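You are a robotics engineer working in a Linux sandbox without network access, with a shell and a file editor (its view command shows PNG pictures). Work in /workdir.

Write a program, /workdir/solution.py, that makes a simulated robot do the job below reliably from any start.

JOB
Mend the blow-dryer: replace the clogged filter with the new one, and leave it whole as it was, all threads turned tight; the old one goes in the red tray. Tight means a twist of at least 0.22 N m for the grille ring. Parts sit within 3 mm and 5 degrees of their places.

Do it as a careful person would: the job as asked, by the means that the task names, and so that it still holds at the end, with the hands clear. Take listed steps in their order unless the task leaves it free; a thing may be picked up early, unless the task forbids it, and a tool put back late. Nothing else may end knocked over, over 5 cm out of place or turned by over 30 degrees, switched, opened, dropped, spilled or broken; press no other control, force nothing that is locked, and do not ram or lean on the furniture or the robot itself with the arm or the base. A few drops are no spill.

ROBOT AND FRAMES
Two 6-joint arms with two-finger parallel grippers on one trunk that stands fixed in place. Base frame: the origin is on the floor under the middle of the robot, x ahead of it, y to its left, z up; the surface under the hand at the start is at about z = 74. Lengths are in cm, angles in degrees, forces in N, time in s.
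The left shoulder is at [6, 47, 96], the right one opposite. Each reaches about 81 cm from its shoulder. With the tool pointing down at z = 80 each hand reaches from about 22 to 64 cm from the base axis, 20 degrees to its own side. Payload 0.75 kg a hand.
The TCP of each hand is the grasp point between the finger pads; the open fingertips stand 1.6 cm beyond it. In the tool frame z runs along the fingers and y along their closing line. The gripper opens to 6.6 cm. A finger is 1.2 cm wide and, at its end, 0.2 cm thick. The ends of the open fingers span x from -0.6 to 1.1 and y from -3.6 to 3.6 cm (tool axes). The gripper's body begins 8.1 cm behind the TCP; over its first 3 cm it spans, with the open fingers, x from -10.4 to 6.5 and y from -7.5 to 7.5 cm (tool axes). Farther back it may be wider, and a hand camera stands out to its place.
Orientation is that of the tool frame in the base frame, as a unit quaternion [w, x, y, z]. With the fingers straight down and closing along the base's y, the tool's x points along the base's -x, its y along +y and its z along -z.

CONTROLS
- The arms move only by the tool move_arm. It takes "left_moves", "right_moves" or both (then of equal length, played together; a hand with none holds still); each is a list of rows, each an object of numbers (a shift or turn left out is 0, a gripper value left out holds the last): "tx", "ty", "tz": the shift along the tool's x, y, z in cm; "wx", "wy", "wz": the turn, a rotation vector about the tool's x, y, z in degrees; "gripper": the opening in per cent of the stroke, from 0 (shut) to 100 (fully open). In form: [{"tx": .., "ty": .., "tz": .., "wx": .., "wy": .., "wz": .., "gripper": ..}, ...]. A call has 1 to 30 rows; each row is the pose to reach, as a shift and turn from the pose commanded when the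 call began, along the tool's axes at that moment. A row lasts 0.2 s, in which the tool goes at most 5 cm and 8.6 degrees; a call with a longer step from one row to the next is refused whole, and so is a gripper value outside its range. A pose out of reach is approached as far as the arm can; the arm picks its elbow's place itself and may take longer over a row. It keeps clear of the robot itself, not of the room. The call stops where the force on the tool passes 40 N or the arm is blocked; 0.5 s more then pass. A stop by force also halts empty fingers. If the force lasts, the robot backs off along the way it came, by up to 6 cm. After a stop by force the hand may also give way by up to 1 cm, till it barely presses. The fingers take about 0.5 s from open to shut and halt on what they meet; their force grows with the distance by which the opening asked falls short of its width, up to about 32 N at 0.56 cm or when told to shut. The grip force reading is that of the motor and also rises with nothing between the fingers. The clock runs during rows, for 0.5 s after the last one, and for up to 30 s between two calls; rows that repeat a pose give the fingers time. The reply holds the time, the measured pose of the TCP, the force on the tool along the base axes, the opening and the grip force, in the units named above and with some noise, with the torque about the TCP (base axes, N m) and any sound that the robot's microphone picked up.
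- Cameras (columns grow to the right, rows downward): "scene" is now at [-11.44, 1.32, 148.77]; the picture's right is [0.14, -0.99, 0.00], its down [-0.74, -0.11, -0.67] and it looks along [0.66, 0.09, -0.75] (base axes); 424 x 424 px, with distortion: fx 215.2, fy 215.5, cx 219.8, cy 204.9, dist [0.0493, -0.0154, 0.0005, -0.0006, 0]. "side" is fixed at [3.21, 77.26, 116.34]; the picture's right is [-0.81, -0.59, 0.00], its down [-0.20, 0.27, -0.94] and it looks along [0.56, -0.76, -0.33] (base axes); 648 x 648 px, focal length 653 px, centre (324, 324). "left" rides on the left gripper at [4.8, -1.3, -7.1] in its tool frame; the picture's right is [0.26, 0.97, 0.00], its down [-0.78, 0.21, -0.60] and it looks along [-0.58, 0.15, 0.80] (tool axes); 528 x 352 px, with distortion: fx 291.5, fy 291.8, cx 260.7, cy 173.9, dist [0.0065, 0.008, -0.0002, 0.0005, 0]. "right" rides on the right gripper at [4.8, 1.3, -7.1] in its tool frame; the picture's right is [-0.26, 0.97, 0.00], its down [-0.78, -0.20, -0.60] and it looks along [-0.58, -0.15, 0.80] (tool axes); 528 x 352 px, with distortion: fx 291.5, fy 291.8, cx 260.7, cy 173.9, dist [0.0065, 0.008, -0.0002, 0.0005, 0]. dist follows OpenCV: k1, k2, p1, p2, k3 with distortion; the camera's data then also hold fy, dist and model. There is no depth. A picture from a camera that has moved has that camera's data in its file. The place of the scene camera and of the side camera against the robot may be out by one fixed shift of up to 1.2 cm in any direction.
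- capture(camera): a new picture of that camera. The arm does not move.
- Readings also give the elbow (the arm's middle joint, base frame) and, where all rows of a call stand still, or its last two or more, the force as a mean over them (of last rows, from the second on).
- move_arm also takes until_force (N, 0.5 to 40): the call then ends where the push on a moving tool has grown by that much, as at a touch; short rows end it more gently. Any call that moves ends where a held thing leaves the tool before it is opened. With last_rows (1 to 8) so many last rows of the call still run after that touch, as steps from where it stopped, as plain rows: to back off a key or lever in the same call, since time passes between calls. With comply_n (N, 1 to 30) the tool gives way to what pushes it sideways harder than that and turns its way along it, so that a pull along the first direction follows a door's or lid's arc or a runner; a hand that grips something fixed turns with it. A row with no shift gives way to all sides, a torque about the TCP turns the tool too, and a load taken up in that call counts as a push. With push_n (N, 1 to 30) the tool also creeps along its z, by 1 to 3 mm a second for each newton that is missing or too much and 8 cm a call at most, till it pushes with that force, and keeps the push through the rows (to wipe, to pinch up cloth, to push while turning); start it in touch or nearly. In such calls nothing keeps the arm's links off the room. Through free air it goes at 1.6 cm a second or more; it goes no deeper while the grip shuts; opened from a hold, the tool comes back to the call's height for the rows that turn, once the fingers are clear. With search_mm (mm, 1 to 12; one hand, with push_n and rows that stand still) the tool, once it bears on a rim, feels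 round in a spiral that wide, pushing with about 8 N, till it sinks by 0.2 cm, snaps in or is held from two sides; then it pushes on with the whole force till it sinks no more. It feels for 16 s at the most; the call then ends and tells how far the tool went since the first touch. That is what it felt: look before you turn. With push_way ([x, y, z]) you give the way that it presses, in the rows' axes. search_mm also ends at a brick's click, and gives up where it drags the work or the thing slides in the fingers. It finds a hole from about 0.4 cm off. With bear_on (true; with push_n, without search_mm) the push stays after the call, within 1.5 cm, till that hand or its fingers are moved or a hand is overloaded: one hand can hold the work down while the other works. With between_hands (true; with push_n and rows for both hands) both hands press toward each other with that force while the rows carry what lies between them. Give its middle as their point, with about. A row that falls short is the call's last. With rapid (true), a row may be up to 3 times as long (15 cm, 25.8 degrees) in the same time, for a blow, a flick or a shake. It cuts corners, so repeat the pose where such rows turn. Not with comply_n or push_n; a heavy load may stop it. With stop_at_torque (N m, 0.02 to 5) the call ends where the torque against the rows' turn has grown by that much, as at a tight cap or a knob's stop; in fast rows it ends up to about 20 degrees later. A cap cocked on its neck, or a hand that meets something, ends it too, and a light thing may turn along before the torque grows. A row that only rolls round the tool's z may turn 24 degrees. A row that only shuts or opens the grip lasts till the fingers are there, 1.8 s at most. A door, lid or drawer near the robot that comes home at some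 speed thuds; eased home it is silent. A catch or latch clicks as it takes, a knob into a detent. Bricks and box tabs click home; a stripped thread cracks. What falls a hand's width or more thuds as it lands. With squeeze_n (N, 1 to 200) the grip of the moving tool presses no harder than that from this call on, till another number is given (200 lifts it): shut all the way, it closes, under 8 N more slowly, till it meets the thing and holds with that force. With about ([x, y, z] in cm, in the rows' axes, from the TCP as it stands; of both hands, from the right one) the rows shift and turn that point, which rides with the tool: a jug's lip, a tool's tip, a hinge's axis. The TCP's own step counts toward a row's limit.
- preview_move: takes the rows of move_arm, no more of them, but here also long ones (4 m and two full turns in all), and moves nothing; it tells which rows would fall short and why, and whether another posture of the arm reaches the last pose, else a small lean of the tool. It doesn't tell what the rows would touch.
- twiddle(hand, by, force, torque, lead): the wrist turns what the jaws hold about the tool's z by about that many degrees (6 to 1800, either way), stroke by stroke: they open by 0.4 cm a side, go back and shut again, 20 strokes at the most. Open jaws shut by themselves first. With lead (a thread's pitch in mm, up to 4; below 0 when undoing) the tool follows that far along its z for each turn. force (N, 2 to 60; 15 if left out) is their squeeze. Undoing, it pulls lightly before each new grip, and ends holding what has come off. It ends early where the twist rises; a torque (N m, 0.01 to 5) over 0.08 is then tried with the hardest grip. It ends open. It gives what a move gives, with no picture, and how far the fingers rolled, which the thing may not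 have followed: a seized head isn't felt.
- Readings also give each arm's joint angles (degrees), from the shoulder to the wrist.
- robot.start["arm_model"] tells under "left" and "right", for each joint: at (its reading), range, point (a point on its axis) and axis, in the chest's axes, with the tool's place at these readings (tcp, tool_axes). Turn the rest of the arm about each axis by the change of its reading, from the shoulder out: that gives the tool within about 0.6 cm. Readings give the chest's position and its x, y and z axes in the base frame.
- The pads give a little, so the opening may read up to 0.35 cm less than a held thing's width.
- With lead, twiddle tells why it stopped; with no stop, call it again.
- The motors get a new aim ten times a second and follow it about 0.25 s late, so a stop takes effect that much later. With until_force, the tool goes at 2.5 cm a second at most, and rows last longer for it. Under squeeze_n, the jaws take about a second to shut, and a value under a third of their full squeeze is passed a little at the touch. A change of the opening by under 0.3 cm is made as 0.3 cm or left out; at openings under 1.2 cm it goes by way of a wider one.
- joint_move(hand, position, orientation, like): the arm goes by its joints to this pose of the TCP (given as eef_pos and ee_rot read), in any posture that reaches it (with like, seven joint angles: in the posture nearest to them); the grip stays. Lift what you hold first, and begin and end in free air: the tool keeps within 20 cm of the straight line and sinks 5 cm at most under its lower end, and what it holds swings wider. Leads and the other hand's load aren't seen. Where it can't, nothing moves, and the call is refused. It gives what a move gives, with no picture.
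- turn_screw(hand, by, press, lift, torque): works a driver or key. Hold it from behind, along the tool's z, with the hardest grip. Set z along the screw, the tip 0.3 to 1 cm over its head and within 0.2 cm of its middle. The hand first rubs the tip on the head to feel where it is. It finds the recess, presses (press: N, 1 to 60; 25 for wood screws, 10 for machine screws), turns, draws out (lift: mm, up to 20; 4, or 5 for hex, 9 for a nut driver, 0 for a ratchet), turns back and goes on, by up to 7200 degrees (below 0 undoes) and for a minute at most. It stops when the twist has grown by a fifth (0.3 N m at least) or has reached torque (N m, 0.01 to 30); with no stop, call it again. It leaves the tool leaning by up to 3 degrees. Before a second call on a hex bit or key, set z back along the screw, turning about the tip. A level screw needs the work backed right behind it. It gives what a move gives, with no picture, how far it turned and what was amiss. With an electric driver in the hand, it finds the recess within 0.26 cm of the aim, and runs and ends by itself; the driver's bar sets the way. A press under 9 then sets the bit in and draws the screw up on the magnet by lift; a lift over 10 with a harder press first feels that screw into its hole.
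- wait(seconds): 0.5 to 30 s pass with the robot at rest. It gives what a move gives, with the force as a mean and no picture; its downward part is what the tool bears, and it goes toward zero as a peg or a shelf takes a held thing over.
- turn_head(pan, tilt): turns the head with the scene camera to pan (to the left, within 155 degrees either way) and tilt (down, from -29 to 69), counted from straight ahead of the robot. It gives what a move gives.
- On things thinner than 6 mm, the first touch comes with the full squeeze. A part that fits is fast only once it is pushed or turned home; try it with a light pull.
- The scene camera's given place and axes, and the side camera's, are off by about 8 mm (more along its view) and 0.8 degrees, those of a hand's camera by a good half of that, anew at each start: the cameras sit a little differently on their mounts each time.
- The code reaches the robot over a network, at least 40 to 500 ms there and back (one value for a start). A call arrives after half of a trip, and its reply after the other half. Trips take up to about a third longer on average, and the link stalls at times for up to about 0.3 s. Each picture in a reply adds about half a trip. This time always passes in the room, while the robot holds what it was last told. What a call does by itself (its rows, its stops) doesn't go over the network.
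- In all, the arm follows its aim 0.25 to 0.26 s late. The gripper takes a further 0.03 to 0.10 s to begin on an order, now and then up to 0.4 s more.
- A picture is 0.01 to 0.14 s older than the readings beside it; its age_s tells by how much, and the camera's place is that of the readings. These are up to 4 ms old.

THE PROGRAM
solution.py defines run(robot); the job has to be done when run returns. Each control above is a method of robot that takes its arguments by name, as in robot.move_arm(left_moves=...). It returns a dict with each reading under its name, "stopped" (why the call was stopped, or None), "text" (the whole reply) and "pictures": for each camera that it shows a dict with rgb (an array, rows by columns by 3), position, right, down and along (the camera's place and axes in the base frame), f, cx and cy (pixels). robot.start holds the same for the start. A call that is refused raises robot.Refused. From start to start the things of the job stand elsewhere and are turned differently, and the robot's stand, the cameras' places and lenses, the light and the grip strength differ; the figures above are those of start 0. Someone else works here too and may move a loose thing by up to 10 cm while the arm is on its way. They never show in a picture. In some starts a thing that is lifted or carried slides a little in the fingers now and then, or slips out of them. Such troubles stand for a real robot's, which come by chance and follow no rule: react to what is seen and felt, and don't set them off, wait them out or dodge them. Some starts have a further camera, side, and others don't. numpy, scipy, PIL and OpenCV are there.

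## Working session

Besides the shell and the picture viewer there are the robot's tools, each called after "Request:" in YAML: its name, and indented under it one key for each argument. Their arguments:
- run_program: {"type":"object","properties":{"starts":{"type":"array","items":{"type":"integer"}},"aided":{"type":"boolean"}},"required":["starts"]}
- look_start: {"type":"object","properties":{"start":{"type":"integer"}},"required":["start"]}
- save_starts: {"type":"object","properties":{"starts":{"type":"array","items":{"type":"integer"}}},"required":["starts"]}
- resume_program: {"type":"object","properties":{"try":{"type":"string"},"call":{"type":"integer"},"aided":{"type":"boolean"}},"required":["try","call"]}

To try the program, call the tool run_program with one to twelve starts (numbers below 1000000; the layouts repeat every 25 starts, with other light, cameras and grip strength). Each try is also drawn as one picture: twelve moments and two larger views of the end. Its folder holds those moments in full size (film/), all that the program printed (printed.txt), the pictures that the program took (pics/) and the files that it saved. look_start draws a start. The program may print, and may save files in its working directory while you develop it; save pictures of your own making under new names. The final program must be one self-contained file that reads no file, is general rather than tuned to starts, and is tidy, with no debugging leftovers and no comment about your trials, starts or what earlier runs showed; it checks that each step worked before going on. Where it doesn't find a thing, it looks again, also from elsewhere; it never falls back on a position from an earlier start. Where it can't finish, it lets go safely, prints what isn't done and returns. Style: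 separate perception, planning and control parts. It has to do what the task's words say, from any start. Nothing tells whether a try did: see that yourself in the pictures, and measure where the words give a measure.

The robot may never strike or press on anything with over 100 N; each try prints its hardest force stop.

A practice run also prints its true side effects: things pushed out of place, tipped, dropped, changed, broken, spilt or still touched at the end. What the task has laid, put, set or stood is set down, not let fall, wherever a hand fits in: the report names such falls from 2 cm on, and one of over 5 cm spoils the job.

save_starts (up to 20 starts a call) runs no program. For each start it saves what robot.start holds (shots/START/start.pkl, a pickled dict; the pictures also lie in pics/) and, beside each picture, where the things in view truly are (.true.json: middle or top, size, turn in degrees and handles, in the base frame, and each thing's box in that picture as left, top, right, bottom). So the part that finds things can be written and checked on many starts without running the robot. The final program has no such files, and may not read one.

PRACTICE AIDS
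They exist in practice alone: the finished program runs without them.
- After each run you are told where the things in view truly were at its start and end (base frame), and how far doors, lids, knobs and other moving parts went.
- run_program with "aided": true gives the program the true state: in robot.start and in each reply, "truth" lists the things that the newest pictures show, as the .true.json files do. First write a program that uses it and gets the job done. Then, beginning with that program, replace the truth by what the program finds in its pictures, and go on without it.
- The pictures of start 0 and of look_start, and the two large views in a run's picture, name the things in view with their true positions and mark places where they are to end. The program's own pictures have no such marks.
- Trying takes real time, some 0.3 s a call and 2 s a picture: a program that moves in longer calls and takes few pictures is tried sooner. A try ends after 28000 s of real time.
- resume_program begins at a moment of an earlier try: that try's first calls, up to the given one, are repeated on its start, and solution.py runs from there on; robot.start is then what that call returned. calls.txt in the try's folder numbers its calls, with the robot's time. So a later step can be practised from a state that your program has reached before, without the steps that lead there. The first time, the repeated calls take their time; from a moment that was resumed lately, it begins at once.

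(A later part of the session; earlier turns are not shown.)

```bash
    def leaned(self, pose, share):
        return frame(pose[:3, 3], rotation(share * self.plane(pose) @ self.lean) @ pose[:3, :3])

    @property
    def tool(self):
        return self.leaned(self.arm.pose(self.joints), 1)

    def level(self, pose, weight):
        """Learn the tool's lean from a thing that stands upright; gives the thing's pose anew."""
        before = self.tool
        self.lean_weight += weight
        self.lean += self.plane(before).T @ swing(pose[:3, 2], UP) * weight / self.lean_weight
        return self.tool @ inv(before) @ pose

    def send(self, commands, **options):
        """Play joint commands as rows of the allowed length; tells whether the arm was stopped."""
        steps, last = [], self.command
        for command in commands:
            change = inv(self.arm.pose(last)) @ self.arm.pose(command)
            turn = max(abs(command - last)[ROLL], norm(rotation_vector(change[:3, :3])))
            most = 23 if np.allclose(command[:ROLL], last[:ROLL]) else 8
            count = int(max(norm(change[:3, 3]) / 4.5, turn / most)) + 1
            steps.extend(np.linspace(last, command, count + 1)[1:])
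            last = command
        return any(self.play(steps[k:k + 30], **options) for k in range(0, len(steps), 30))

    def play(self, steps, opening=None, **options):
        origin, rows = inv(self.arm.pose(self.command)), []
        for step in steps:
            change = origin @ self.arm.pose(step)
            values = np.r_[change[:3, 3], rotation_vector(change[:3, :3])].tolist()
            rows.append(dict(zip(('tx', 'ty', 'tz', 'wx', 'wy', 'wz'), values)))
        if opening is not None:
            rows[-1]['gripper'] = min(100., 100 * opening / FULL_OPENING)
        reply = self.robot.move_arm(**{f'{self.side}_moves': rows}, **options)
        self.read(reply)
        self.command = self.joints if reply['stopped'] else steps[-1]
        if self.part and (self.width < self.band.width - .7 or self.squeeze < 5):
            lost, self.part = self.part, None
            raise Setback(f'the {lost.name} slipped out of the fingers')
        return bool(reply['stopped'])

    def move(self, *goals, step=3.):
        """Go through poses, each joint's command ahead by what friction holds back."""
        path = [self.joints]
        for goal in goals:
            path += self.arm.line(path[-1], self.leaned(goal, -1), step)
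        lag = np.clip(self.joints - self.command, self.lags[1], self.lags[0])
        run, commands = np.zeros(6), []
        for last, joints in zip(path, path[1:]):
            run = np.where(run * (joints - last) > -1e-3, run, 0) + joints - last
            lag = np.where(abs(run) > .3, np.where(run > 0, self.lags[1], self.lags[0]), lag)
            commands.append(joints - lag)
        if self.send(commands + commands[-1:] * (len(commands) > 2)):
            raise Setback(f'the {self.side} arm was stopped on its way')
        if abs(self.press) < self.TOUCH:
            for joint in np.flatnonzero(abs(run) > .8):
                side = int(run[joint] > 0)
                error = (self.joints - self.command)[joint] - self.lags[side, joint]
                self.lags[side, joint] += .35 * np.clip(error, -.6, .6)
            self.lags[::-1].sort(axis=0)

    def trim(self, shift):
        """A small shift: sideways by the wrist, which sticks least, up or down by the shoulder."""
        used = [SHOULDER, WRIST, FOREARM if self.joints[WRIST] > 50 else BASE]
        change = np.zeros(6)
        slopes = self.arm.pose_and_slopes(self.joints)[1][:3]
        change[used] = np.linalg.lstsq(slopes[:, used], shift, rcond=.1)[0]
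        command = self.command + change
        if shift[2]:
            edges = (self.joints + change - self.lags)[:, SHOULDER]
            command[SHOULDER] = (max(command[SHOULDER], edges[1]) if change[SHOULDER] > 0
                                 else min(command[SHOULDER], edges[0]))
        self.send([command])

    def settle(self, goal, tolerance=.13):
        """Go to a pose nearby and correct what is left."""
        self.move(goal, step=1.2)
        for _ in range(4):
            miss = goal[:3, 3] - self.tool[:3, 3]
            miss[2] *= abs(miss[2]) > .3 and self.press < self.TOUCH
            if norm(miss) < tolerance:
                break
            self.trim(.8 * miss)

    def feel_down(self, goal, beyond):
        """Sink in short steps through a pose until the hand bears on something or is beyond it."""
        stalled = False
        for _ in range(20):
            miss = goal[:3, 3] - self.tool[:3, 3]
            if miss[2] > beyond or self.press > self.TOUCH + (-.5 if stalled else 2):
                break
            self.trim(np.r_[np.clip(.5 * miss[:2], -.15, .15), -.35])
            stalled = goal[2, 3] - self.tool[2, 3] < miss[2] + .15

    def back_off(self, distance):
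        self.move(backed(self.tool, distance), step=1.2)

    def roll(self, angle, rise=0., step=22., **options):
        """Turn the tool about its axis, to the left as seen from above."""
        goal = backed(self.arm.pose(self.joints), rise)
        end = self.command + self.arm.solve(goal, self.joints) - self.joints
        end[ROLL] += angle
        return self.send(np.linspace(self.command, end, int(abs(angle) / step) + 2)[1:], **options)

    def open(self, width=FULL_OPENING):
        if abs(self.width - min(width, FULL_OPENING)) > .3:
            self.send([self.command], opening=width)

    def release(self):
        """Stop pushing and twisting, then let go."""
        self.part = None
        self.play([self.joints - self.lags.mean(0)] * 3, opening=self.band.width + 1.4)

    def take(self, part, band, pose):
        """Shut the fingers on a band of a part that lies at pose."""
        self.send([self.command], opening=0.)
        self.band = band
        if abs(self.width - band.width) > .5:
            self.release()
            self.back_off(3)
            raise Setback(f'the fingers missed the {part.name}')
        self.part, self.in_tool = part, inv(self.tool) @ pose

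    def look(self):
        picture = Picture(self.robot.capture(camera=self.side)['pictures'][self.side])
        self.joints = self.arm.solve(picture.pose @ inv(self.given_mount), self.joints)
        picture.pose = self.tool @ self.mount
        for side, body in product((-1, 1), FINGER_BODIES):
            picture.hide((body + [0, self.width / 2, 0]) * [1, side, 1], self.tool, 5)
        return picture

    def calibrate(self, picture):
        """Find how the camera sits on the hand; tells whether the fingers showed clearly."""
        fit = locate_fingers(picture, picture.pose @ inv(self.mount), self.width)
        if fit.score > .75:
            self.mount = inv(fit.pose) @ picture.pose
        return fit.score > .75


E
cat > src/6_job.py <<'E'
class Workshop:
    """The two hands, what they know of the table, and how they find, take and put down parts."""

    def __init__(self, robot):
        self.robot = robot
        self.hands = self.left, self.right = Hand(robot, 'left'), Hand(robot, 'right')
        self.dryer = None
        self.places = {}                            # where each part is taken to be
        self.low = np.zeros(GRID.shape[:2], bool)   # where nothing tall stands
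        self.view = None                            # the newest picture, from above

    # ---- moving about

    def around(self, hand):
        return Surroundings(self.low, self.dryer, hand.arm)

    def stand_by(self, hand):
        goal = tool_over(hand.arm.shoulder[:2] * [1, .8] + [26, 0], TABLE + 28)
        if norm((goal - hand.tool)[:3, 3]) > 3:
            hand.move(frame(max(0, CRUISE_HEIGHT - hand.tool[2, 3]) * UP) @ hand.tool, goal)

    def go(self, hand, goal):
        if goal is None:
            raise Setback('there is no room for the hand')
        self.stand_by(self.right if hand is self.left else self.left)
        hand.move(*route(hand.tool, goal, self.dryer))

    def on_neck(self, height):
        return self.dryer @ frame(height * UP)

    def at_neck(self, place):
        return apart(place, self.dryer[:3, 3]) < 4.5

    # ---- looking

    def look(self, hand=None):
        """A picture of a hand's camera, or else of the scene camera."""
        picture = hand.look() if hand else Picture(self.robot.capture(camera='scene')['pictures']['scene'])
        self.view = TopView(picture)
        near = apart(GRID, picture.pose[:3, 3]) < 1.5 * (picture.pose[2, 3] - TABLE)
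        self.low |= near & self.view.seen & (self.view.mat | self.view.red)
        return picture

    def track_dryer(self, picture, shape, spread=DRYER_SWAY):
        fit = locate(picture, shape, self.dryer, spread)
        if fit.score > GOOD_FIT:
            self.dryer = fit.pose
        return fit.score > GOOD_FIT

    def see_held(self, hand, refit=True):
        """A picture without what the hand holds; measures how that sits in the fingers."""
        picture = self.look(hand)
        if refit:
            fit = locate_held(picture, hand.part, hand.tool, hand.in_tool)
            if fit.score > GOOD_FIT:
                hand.in_tool = inv(hand.tool) @ fit.pose
        picture.hide(hand.part.points, hand.tool @ hand.in_tool, 3)
        self.view = TopView(picture)
        return picture

    def see(self, hand, part, place):
        """The part's pose if the hand's camera shows it in the dryer or on the table."""
        picture = self.look(hand)
        if self.at_neck(place):
            fit = locate_on_neck(picture, part, self.dryer)
            if fit.score > GOOD_FIT:
                picture.hide(part.points, fit.pose, 3)
                self.track_dryer(picture, OPEN_DRYER)
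                return fit.pose
        for spot in spot_part(picture, part, place, least=.3):
            fit = locate_lying(picture, part, spot)
            if fit.score > GOOD_FIT:
                return hand.level(fit.pose, 1) if tilt(fit.pose) < 9 else fit.pose
        return None

    def hand_for(self, place, preferred):
        if self.at_neck(place):
            return self.left
        if preferred.arm.serves(place):
            return preferred
        return min(self.hands, key=lambda hand: apart(place, hand.arm.shoulder))

    def survey(self):
        """Pictures of the table from ever more sides."""
        for hand in self.hands:
            self.stand_by(hand)
        yield self.look()
        for x, y in ((0, 0), (-8, -12), (-3, -26), (-8, 16)):
            place = self.dryer[:2, 3] + [x, y]
            hand = self.hand_for(place, self.left)
            for roll in (135, 45, -45, -135):
                self.go(hand, tool_over(place, CRUISE_HEIGHT, roll + hand.arm.bearing(place)))
                yield self.look(hand)

    def find(self, part, preferred):
        """Look where the part should be, then all over; gives the hand for it and its pose."""
        last = self.places.get(part, self.dryer[:3, 3])
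        spots = (spot for picture in self.survey() for spot in spot_part(picture, part, last, .35))
        for place in chain([last], spots, [self.dryer[:3, 3]]):
            hand = self.hand_for(place, preferred)
            if apart(place, hand.tool[:3, 3]) > 3:
                view = (tool_over(self.dryer[:3, 3], CRUISE_HEIGHT - 1) if self.at_neck(place)
                        else self.around(hand).view(place))
                if view is None:
                    continue
                self.go(hand, view)
            hand.open()
            pose = self.see(hand, part, place)
            if pose is not None:
                self.places[part] = pose[:3, 3]
                return self.hand_for(pose[:3, 3], preferred), pose
        raise Setback(f'the {part.name} is nowhere to be seen')

    # ---- taking and putting down

    def pick_up(self, hand, part, pose):
        """Close in on a part, looking anew at each stage, then take and lift it."""
        band = part.grip if tilt(pose) < 60 else part.girth
        grasp = self.around(hand).grasp(band, pose)
        if grasp is None:
            raise Setback(f'the hand cannot get at the {part.name}')
        self.go(hand, backed(grasp, 2.7))
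        hand.open(band.width + 1.9)
        for gaps, slack in (((1.5, 0), 1.5), ((0,), .7)):
            seen = self.see(hand, part, pose[:3, 3])
            shift = np.inf if seen is None else transform(seen - pose, band.height * UP)
            if norm(shift) > slack or norm(swing(seen[:3, 2], pose[:3, 2])) > 25:
                hand.back_off(3)
                self.places[part] = (pose if seen is None else seen)[:3, 3]
                raise Setback(f'the {part.name} was not where it had been seen')
            grasp, pose = frame(shift) @ grasp, seen
            for gap in gaps:
                if norm((backed(grasp, gap) - hand.tool)[:3, 3] / [.2, .2, .4]) > 1:
                    hand.settle(backed(grasp, gap))
        hand.take(part, band, pose)
        hand.move(frame(3 * UP) @ hand.tool, step=.6)
        self.see_held(hand)

    def set_down(self, hand, goal):
        """Lower what the hand holds until it bears on the table, and leave it there."""
        hand.move(frame(1.2 * UP) @ goal, step=1.2)
        hand.feel_down(goal, beyond=1.5)
        if hand.tool[2, 3] > goal[2, 3] + 1.4:
            hand.move(frame(5 * UP) @ hand.tool)
            raise Setback(f'something lies under the {hand.part.name}')
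        hand.release()
        hand.back_off(6)

    def hover(self, hand, place, floor=0.):
        """Bring what the hand holds over a place; gives the pose for putting it down there."""
        goal = self.around(hand).put_down(hand.part, hand.in_tool, place, floor)
        self.go(hand, None if goal is None else frame(6.5 * UP) @ goal)
        resting = goal @ hand.in_tool
        self.see_held(hand)
        return holding_pose(goal, hand.in_tool, resting)

    def set_aside(self, hand, taker):
        """Put what the hand holds on a bare place from which the taker can fetch it."""
        self.look()
        place = free_place(self.view.room(), self.dryer, [hand.arm, taker.arm])
        if place is None:
            self.stand_by(hand)
            raise Setback('there is no bare place on the table')
        goal = self.hover(hand, place)
        if self.view.share_at(self.view.mat, place, 0, 4.5) < .8:
            raise Setback('something lies where the part was to go')
        self.set_down(hand, goal)

    def bring(self, part, hand, arrived, put):
        """Fetch a part into a hand and put it, until it is seen to have arrived."""
        trouble = f'the {part.name} did not get to its place'
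        for _ in range(12):
            holder = next((each for each in self.hands if each.part), None)
            try:
                if holder is None:
                    holder, pose = self.find(part, hand)
                    if arrived(pose):
                        return
                    self.pick_up(holder, part, pose)
                if holder is hand and held_well(part, hand.in_tool):
                    put()
                else:
                    self.set_aside(holder, hand)
            except Setback as setback:
                trouble = setback
            if holder and holder.left_at is not None:
                self.places[part], holder.left_at = holder.left_at, None
        raise Unfinished(trouble)


# ======================================================================================
# The job
# ======================================================================================

TIGHT_TWIST = .5    # N m as read, which holds the wrist's friction too


class Repair(Workshop):
    """The steps of the repair."""

    def __init__(self, robot):
        super().__init__(robot)
        self.ring_turns = 0.    # by which the ring is undone

    @property
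    def ring_height(self):
        return RING_HOME + THREAD_PITCH * np.clip(self.ring_turns, 0, THREAD_TURNS)

    def find_dryer(self):
        hand, shape = self.left, whole_dryer(RING_HOME) + CRADLE
        for each in self.hands:
            each.calibrate(Picture(self.robot.start['pictures'][each.side]))
        self.stand_by(self.right)
        picture = self.look()
        self.dryer = spot_dryer(picture).pose
        for place in spot_part(picture, NEW_FILTER, self.dryer[:3, 3])[:1]:
            self.places[NEW_FILTER] = place
        for short, rise, spread, weight in ((5, 3, DRYER_SEARCH, 10), (3, 0, DRYER_SHIFT, 50)):
            self.go(hand, tool_over(self.dryer[:2, 3] - [short, 0], CRUISE_HEIGHT + rise))
            self.dryer = hand.level(locate(self.look(hand), shape, self.dryer, spread).pose, weight)

    def grip_ring(self, roll):
        """Take the ring on the dryer in line with its thread, with the wrist rolled that far."""
        hand = self.left

        def grasp():
            yaw = roll + hand.arm.bearing(self.dryer[:3, 3])
            axes = rotation(swing(UP, self.dryer[:3, 2])) @ tool_axes(yaw)
            return grip_pose(RING.grip, self.on_neck(self.ring_height), axes, PAD * [.2, 0, 1])

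        hand.open()
        hand.move(backed(grasp(), 2.7))
        if not self.track_dryer(self.look(hand), whole_dryer(self.ring_height), DRYER_SHIFT):
            raise Setback('the ring is not seen clearly on the dryer')
        hand.settle(backed(grasp(), 1.4), .17)
        hand.settle(grasp())
        hand.take(RING, RING.grip, self.on_neck(self.ring_height))

    def turn_ring(self, roll, **options):
        """Turn the held ring until the wrist is rolled that far; tells whether it was stopped."""
        before = self.left.joints[ROLL]
        stopped = self.left.roll(roll - before, THREAD_PITCH * (roll - before) / 360, **options)
        self.ring_turns += (self.left.joints[ROLL] - before) / 360
        return stopped

    def let_go_at_neck(self):
        self.left.release()
        self.left.back_off(2.7)

    def watch(self, refit=True):
        """The pose of the held part against the dryer."""
        self.track_dryer(self.see_held(self.left, refit),
                         COVERED_DRYER if self.left.part is RING else OPEN_DRYER)
        return inv(self.dryer) @ self.left.tool @ self.left.in_tool

    def unscrew_ring(self):
        hand = self.left
        for _ in range(8):
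            self.grip_ring(-ROLL_LIMIT)
            self.turn_ring(ROLL_LIMIT, step=8)
            if self.ring_turns > THREAD_TURNS + .5:
                resting = hand.tool
                hand.settle(backed(resting, 1.2))
                if self.watch()[2, 3] > RING.seat + .5:
                    hand.move(backed(resting, 2.7), step=.6)
                    return
                hand.settle(resting)
            self.let_go_at_neck()
        raise Unfinished('the ring does not come off')

    def take_off(self, part, taker):
        self.bring(part, self.left, lambda pose: not self.at_neck(pose[:3, 3]),
                   partial(self.set_aside, self.left, taker))

    def insert(self):
        """Lower the held part into its seat; where it meets the rim, lift it and aim anew."""
        hand, part = self.left, self.left.part

        def holding(height, tool):
            return holding_pose(tool, hand.in_tool, self.on_neck(height))

        self.go(hand, holding(part.entry + 2.2, frame(axes=FINGERS_DOWN)))
        note('rel high', self.watch())
        for _ in range(8):
            hand.settle(holding(part.entry + .7, hand.tool))
            note('rel low', self.watch())
            if not held_well(part, hand.in_tool):
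                break
            hand.feel_down(holding(part.entry, hand.tool), beyond=part.entry - part.seat + .2)
            rel = self.watch(refit=part is not NEW_FILTER)
            note('rel down', rel)
            if rel[2, 3] < (part.entry + part.seat) / 2:
                return self.let_go_at_neck()
        hand.back_off(2)

    def put_in(self, part):
        def seated(pose):
            offset = inv(self.on_neck(part.seat)) @ pose
            note('seated?', offset)
            return norm(offset[:3, 3]) < .35 and tilt(offset) < 6

        self.bring(part, self.left, seated, self.insert)

    def tighten_ring(self):
        hand = self.left
        self.ring_turns = THREAD_TURNS
        for _ in range(6):
            self.grip_ring(ROLL_LIMIT)
            hand.feel_down(hand.tool, beyond=.4)
            if self.turn_ring(-ROLL_LIMIT + 15, step=6, stop_at_torque=.15):
                for _ in range(10):
                    self.turn_ring(hand.joints[ROLL] - 2)
                    if hand.twist > TIGHT_TWIST:
                        break
            tight = hand.twist > TIGHT_TWIST
            note('turns', self.ring_turns)
            self.let_go_at_neck()
            if tight:
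                break
        self.track_dryer(self.look(hand), whole_dryer(RING_HOME))

    def put_in_tray(self):
        hand = self.right
        tray = spot_tray(self.look())
        self.go(hand, self.around(hand).view(tray))
        tray = spot_tray(self.see_held(hand))
        goal = self.hover(hand, tray, TRAY_FLOOR)
        if self.view.share_at(self.view.red, tray, 0, 3.5) < .9:
            raise Setback('the tray is not under the hand')
        self.set_down(hand, goal)

    def discard(self):
        self.bring(OLD_FILTER, self.right,
                   lambda pose: self.view.share_at(self.view.red, pose[:3, 3], 2.8, 3.5) > .8,
                   self.put_in_tray)

    def do(self):
        self.find_dryer()
        self.unscrew_ring()
        self.take_off(RING, self.left)
        self.take_off(GRILLE, self.left)
        self.take_off(OLD_FILTER, self.right)
        for part in (NEW_FILTER, GRILLE, RING):
            self.put_in(part)
        self.tighten_ring()
        self.discard()
        self.stand_by(self.right)


def run(robot):
    Repair(robot).do()
E
cd dev && python - <<'E'
from ed import *
sub('1_geometry.py',('from itertools import product','from itertools import chain, product'),('from dataclasses import','from copy import copy\nfrom dataclasses import'))
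sub('2_models.py',("# Points on the gripper's rail","FINGERTIPS = np.array([*product((-.1, .9), (-3.5, 3.5), [1.6])])\n# Points on the gripper's rail"))
sub('5_control.py',
("        self.read(robot.start)\n","        self.left_at = None         # where it last parted with something\n        self.read(robot.start)\n"),
("            lost, self.part = self.part, None\n            raise Setback(f'the {lost.name} slipped out of the fingers')","            raise Setback(f'the {self.forget().name} slipped out of the fingers')"),
('''    def release(self):
        """Stop pushing and twisting, then let go."""
        self.part = None
''','''    def forget(self):
        """Note that the held part is no longer in the fingers, and give it."""
        part, self.part, self.left_at = self.part, None, (self.tool @ self.in_tool)[:3, 3]
        return part

    def release(self):
        """Stop pushing and twisting, then let go."""
        self.forget()
'''),
('''        self.band = band
        if abs''','''        self.part, self.band, self.in_tool = part, band, inv(self.tool) @ pose
        if abs'''),
("        self.part, self.in_tool = part, inv(self.tool) @ pose\n",""))
sub('4_planning.py',('def distance_to_dryer','''def held_well(part, in_tool):
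    """Whether a part sits straight and far enough between the pads to be fitted."""
    x, _, z = transform(in_tool, part.grip.height * UP) - PAD
    return tilt(in_tool) > 168 and abs(x) < .6 and abs(z) < .7


def distance_to_dryer'''))
s=open('/workdir/src/3_perception.py').read()
a=s.index('def locate_lying'); b=s.index('def locate_fingers')
s=s[:a]+'''def best_fit(fits, enough):
    """The first of the fits if it scores enough, else the best of them all."""
    first = next(fits)
    return first if first.score > enough else max(first, *fits, key=lambda fit: fit.score)


def locate_lying(picture, part, place):
    """Fit a part that lies about at a place on the table, upright or tumbled over."""
    turns = [(np.eye(3), 3), (np.eye(3), 10)] + [
        (rotation(yaw * UP) @ rotation([0, rest, 0]), 9) for rest in part.rests
        for yaw in ([0] if rest == 180 else range(0, 360, 30))]
    return best_fit((locate_part(picture, part, part.lying(place, axes), (.8, .8, .6, turn, turn, .1))
                     for axes, turn in turns), part.sure_fit)


def locate_on_neck(picture, part, dryer):
    """Fit a part that lies in its seat in the dryer, or askew above it."""
    in_seat = picture
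    if part.shape is FILTER_SHAPE:
        in_seat = copy(picture)
        in_seat.hidden = picture.hidden | 1 - picture.mask(turned([(BORE - .08, 0)]).points, dryer)
    trials = [(in_seat, part.seat, (.2, .2, .2, 2, 2, .1))] + [
        (picture, part.entry + rise, (.8, .8, .5, 14, 14, .1)) for rise in (-.2, .6)]
    return best_fit((locate_part(seen, part, dryer @ frame(height * UP), spread)
                     for seen, height, spread in trials), part.sure_fit - .1)


def locate_held(picture, part, tool, in_tool):
    """Fit a part between the fingers, where it can only slide and swivel in their plane."""
    middle, axis = transform(in_tool, part.grip.height * UP) * [1, 0, 1], in_tool[:3, 2]
    axes = rotation([0, np.degrees(np.arctan2(axis[0], axis[2])), 0])
    expected = tool @ frame(middle - part.grip.height * axes[:, 2], axes)
    return best_fit((locate_part(picture, part, expected, spread)
                     for spread in ((.2, .1, .2, 1.5, 3, .1), (.7, .15, .5, 3, 12, .1))), part.sure_fit)


'''+s[b:]
open('/workdir/src/3_perception.py','w').write(s)
sub('3_perception.py',
('''    def hide(self, points, pose, margin):
        outline = cv2.convexHull(np.round(self.pixels(points, pose)).astype(np.int32))
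        cv2.fillConvexPoly(self.hidden, outline, 1)
        cv2.polylines(self.hidden, [outline], True, 1, 2 * margin)
''','''    def mask(self, points, pose, margin=0):
        """1 where a convex body with these points shows, and that many pixels around it."""
        outline = cv2.convexHull(np.round(self.pixels(points, pose)).astype(np.int32))
        mask = cv2.fillConvexPoly(np.zeros_like(self.hidden), outline, 1)
        return cv2.polylines(mask, [outline], True, 1, max(1, 2 * margin))

    def hide(self, points, pose, margin):
        self.hidden |= self.mask(points, pose, margin)
'''),
('def sample(image','''GOOD_FIT = .45
# How far the dryer may be from where it is expected: shifts and turns in its own axes.
DRYER_SEARCH = (2., 2., .75, 3.5, 3.5, 3.5)
DRYER_SHIFT = (.6, .6, .6, 2., 2., 2.)
DRYER_SWAY = (.25, .25, .2, .75, .75, .75)


def sample(image'''),
('''        return total / np.maximum(seen, .6 * kernel.sum())
''','''        return total / np.maximum(seen, .6 * kernel.sum())

    def share_at(self, values, place, inner, outer):
        cells = self.seen & (abs(apart(GRID, place) - (inner + outer) / 2) <= (outer - inner) / 2)
        return values[cells].sum() / max(cells.sum(), 1)

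    def room(self):
        """From each cell, how far the mat is seen to be bare."""
        return CELL * distance_transform_edt(self.mat & self.seen)
'''))
sub('2_models.py',
("    grip: Band ","    sure_fit: float     # the score above which a fit of its shape is beyond doubt\n    grip: Band "),
("shade=shade, grip","shade=shade, sure_fit=.6, grip"),("shade=(-4., -.5), grip","shade=(-4., -.5), sure_fit=.72, grip"),("shade=(-4., 3.), grip","shade=(-4., 3.), sure_fit=.78, grip"),("entry=.6)","entry=.7)"))
E
cat > t5.py <<'E'
from fits import *
L,F=getfits(11,1)
ims=[]
for k,part in ((13,OLD_FILTER),(14,OLD_FILTER),(8,GRILLE),(9,GRILLE),(81,GRILLE),(113,RING),(114,RING),(116,RING),(2,RING),(49,OLD_FILTER),(49,NEW_FILTER),(49,GRILLE),(9,RING),(8,RING),(14,GRILLE),(14,NEW_FILTER)):
    p=pic(F[k]); t=time.time(); f=locate_on_neck(p,part,F[k]['pose']); rel=inv(F[k]['pose'])@f.pose
    ims.append(label(overlay(p,[(part.shape,f.pose)],2,(140,0,380,240)),f'{k} {part.name} {f.score:.2f}'))
    p.hide(part.points,f.pose,3); g=locate(p,OPEN_DRYER,F[k]['pose'],DRYER_SWAY); rel2=inv(g.pose)@f.pose
    print(k,part.name,round(f.score,2),rel[:3,3],round(tilt(rel),1),'|',round(g.score,2),rel2[:3,3],round(tilt(rel2),1),round(time.time()-t,2))
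sheet(ims,4,'/workdir/tmp/a.png',.85)
A=Arm(L[0][2],'left'); p=Picture(L[2][2]['pictures']['scene']); v=TopView(p); low=v.seen&(v.mat|v.red); D=F[1]['pose']
t=time.time(); S=Surroundings(low,D,A); print(len(S.tops),time.time()-t)
def d(T): return None if T is None else (T[:3,3],'z',T[:3,2],'x',T[:3,0])
for pl in ((44,22.4),(48,18.5),(40.3,10),(56,10),(55,16.6),(26,38),(41,0)):
    pl=np.array(pl); t=time.time(); print(pl,'view',d(S.view(pl)),'\n    grasp',d(S.grasp(RING.grip,RING.lying(pl))),round(time.time()-t,2))
pl=np.array([33,18.])
for part,r in ((RING,180),(RING,90),(GRILLE,180),(GRILLE,112),(NEW_FILTER,132)):
  for yaw in (0,90,180,270)[:1 if r==180 else 4]:
    t=time.time(); P=part.lying(pl,rotation(yaw*UP)@rotation([0,r,0])); g=S.grasp(part.girth,P); it=inv(g)@P; T=S.put_down(part,it,pl); print(part.name,r,yaw,'in hand',round(180-tilt(it)),'put',round(tilt(T@it)),T[:3,2],round(time.time()-t,2))
E
python t5.py
```

```text
13 clogged filter 0.72 [-0.12 -0.02 -0.06] 4.8 | 0.82 [-0.09 -0.   -0.05] 5.3 0.67
14 clogged filter 0.6 [ 0.1   0.01 -0.74] 12.1 | 0.83 [ 0.11  0.02 -0.72] 12.0 0.63
8 grille 0.83 [-0.02  0.01 -0.6 ] 1.0 | 0.84 [-0.01  0.02 -0.56] 1.3 0.28
9 grille 0.87 [-0.01  0.01 -0.6 ] 0.7 | 0.85 [ 0.01  0.02 -0.59] 0.9 0.3
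81 grille 0.79 [ 0.1  -0.03 -0.58] 6.5 | 0.81 [ 0.1  -0.03 -0.28] 6.5 0.31
113 ring 0.71 [ 0.03 -0.01 -0.36] 0.7 | 0.88 [ 0.05 -0.01 -0.25] 0.5 0.3
114 ring 0.77 [ 0.02 -0.02 -0.54] 0.8 | 0.88 [ 0.03 -0.01 -0.44] 0.8 0.3
116 ring 0.67 [-0.03 -0.1  -0.68] 2.9 | 0.86 [-0.06 -0.11 -0.54] 2.7 0.55
2 ring 0.73 [ 0.05 -0.01 -0.63] 1.4 | 0.68 [-0.03  0.01 -0.67] 2.4 0.31
49 clogged filter 0.57 [-0.09 -0.05 -0.22] 6.4 | 0.79 [-0.08 -0.04 -0.2 ] 6.8 0.62
49 new filter 0.0 [ 0.  -0.  -1.3] 0.0 | 0.81 [ 0.01  0.01 -1.3 ] 0.4 0.46
49 grille 0.0 [ 0.  -0.  -0.6] 0.0 | 0.8 [ 0.08  0.02 -0.55] 1.6 0.4
9 ring 0.41 [-0.02  0.56 -0.53] 17.1 | 0.83 [ 0.    0.56 -0.51] 17.2 0.54
8 ring 0.52 [-0.42 -0.39 -0.39] 28.7 | 0.91 [-0.4  -0.13 -0.46] 28.5 0.52
14 grille 0.0 [ 0.   0.  -0.6] 0.0 | 0.81 [ 0.   -0.   -0.56] 0.2 0.37
14 new filter 0.0 [ 0.  -0.  -1.3] 0.0 | 0.84 [ 0.01  0.   -1.3 ] 0.1 0.45
5032 0.015276432037353516
[44.  22.4] view (array([44. , 22.4, 84. ]), 'z', array([ 0.,  0., -1.]), 'x', array([-0.87,  0.5 ,  0.  ])) 
    grasp (array([43.9 , 22.68, 76.  ]), 'z', array([ 0.,  0., -1.]), 'x', array([ 0.34, -0.94,  0.  ])) 0.06
[48.  18.5] view (array([48. , 18.5, 84. ]), 'z', array([ 0.,  0., -1.]), 'x', array([-0.,  1.,  0.])) 
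    grasp (array([48.14, 19.3 , 75.7 ]), 'z', array([-0.09, -0.49, -0.87]), 'x', array([-0.15, -0.85,  0.5 ])) 0.31
[40.3 10. ] view (array([40.3, 10. , 84. ]), 'z', array([ 0.,  0., -1.]), 'x', array([-1.,  0.,  0.])) 
    grasp (array([39.82, 10.  , 75.94]), 'z', array([ 0.64,  0.  , -0.77]), 'x', array([-0.77,  0.  , -0.64])) 0.3
[56 10] view None 
    grasp None 0.74
[55.  16.6] view (array([55. , 16.6, 84. ]), 'z', array([ 0.,  0., -1.]), 'x', array([0.5 , 0.87, 0.  ])) 
    grasp (array([55.  , 17.41, 75.7 ]), 'z', array([-0.  , -0.5 , -0.87]), 'x', array([-0.  , -0.87,  0.5 ])) 0.43
[26 38] view (array([26., 38., 84.]), 'z', array([ 0.,  0., -1.]), 'x', array([-1.,  0.,  0.])) 
    grasp (array([26.49, 38.  , 75.93]), 'z', array([-0.17,  0.  , -0.98]), 'x', array([-0.98,  0.  ,  0.17])) 0.28
[41  0] view (array([41.,  0., 84.]), 'z', array([ 0.,  0., -1.]), 'x', array([-0.97, -0.26,  0.  ])) 
    grasp (array([40.91,  0.  , 76.04]), 'z', array([ 0.34,  0.  , -0.94]), 'x', array([-0.94,  0.  , -0.34])) 0.13
ring 180 0 in hand 180 put 180 [ 0.  0. -1.] 0.07
ring 90 0 in hand 70 put 30 [-0.56 -0.32 -0.77] 0.09
ring 90 90 in hand 40 put 0 [-0.56 -0.32 -0.77] 0.08
ring 90 180 in hand 60 put 20 [-0.56 -0.32 -0.77] 0.08
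ring 90 270 in hand 40 put 0 [-0.56 -0.32 -0.77] 0.08
grille 180 0 in hand 180 put 180 [ 0.  0. -1.] 0.06
grille 112 0 in hand 92 put 52 [-0.56 -0.32 -0.77] 0.1
grille 112 90 in hand 62 put 22 [-0.56 -0.32 -0.77] 0.09
grille 112 180 in hand 82 put 42 [-0.56 -0.32 -0.77] 0.08
grille 112 270 in hand 62 put 22 [-0.56 -0.32 -0.77] 0.08
new filter 132 0 in hand 112 put 72 [-0.56 -0.32 -0.77] 0.11
new filter 132 90 in hand 92 put 52 [ 0.22 -0.6  -0.77] 0.14
new filter 132 180 in hand 102 put 62 [-0.56 -0.32 -0.77] 0.08
new filter 132 270 in hand 92 put 52 [ 0.22 -0.6  -0.77] 0.13
```

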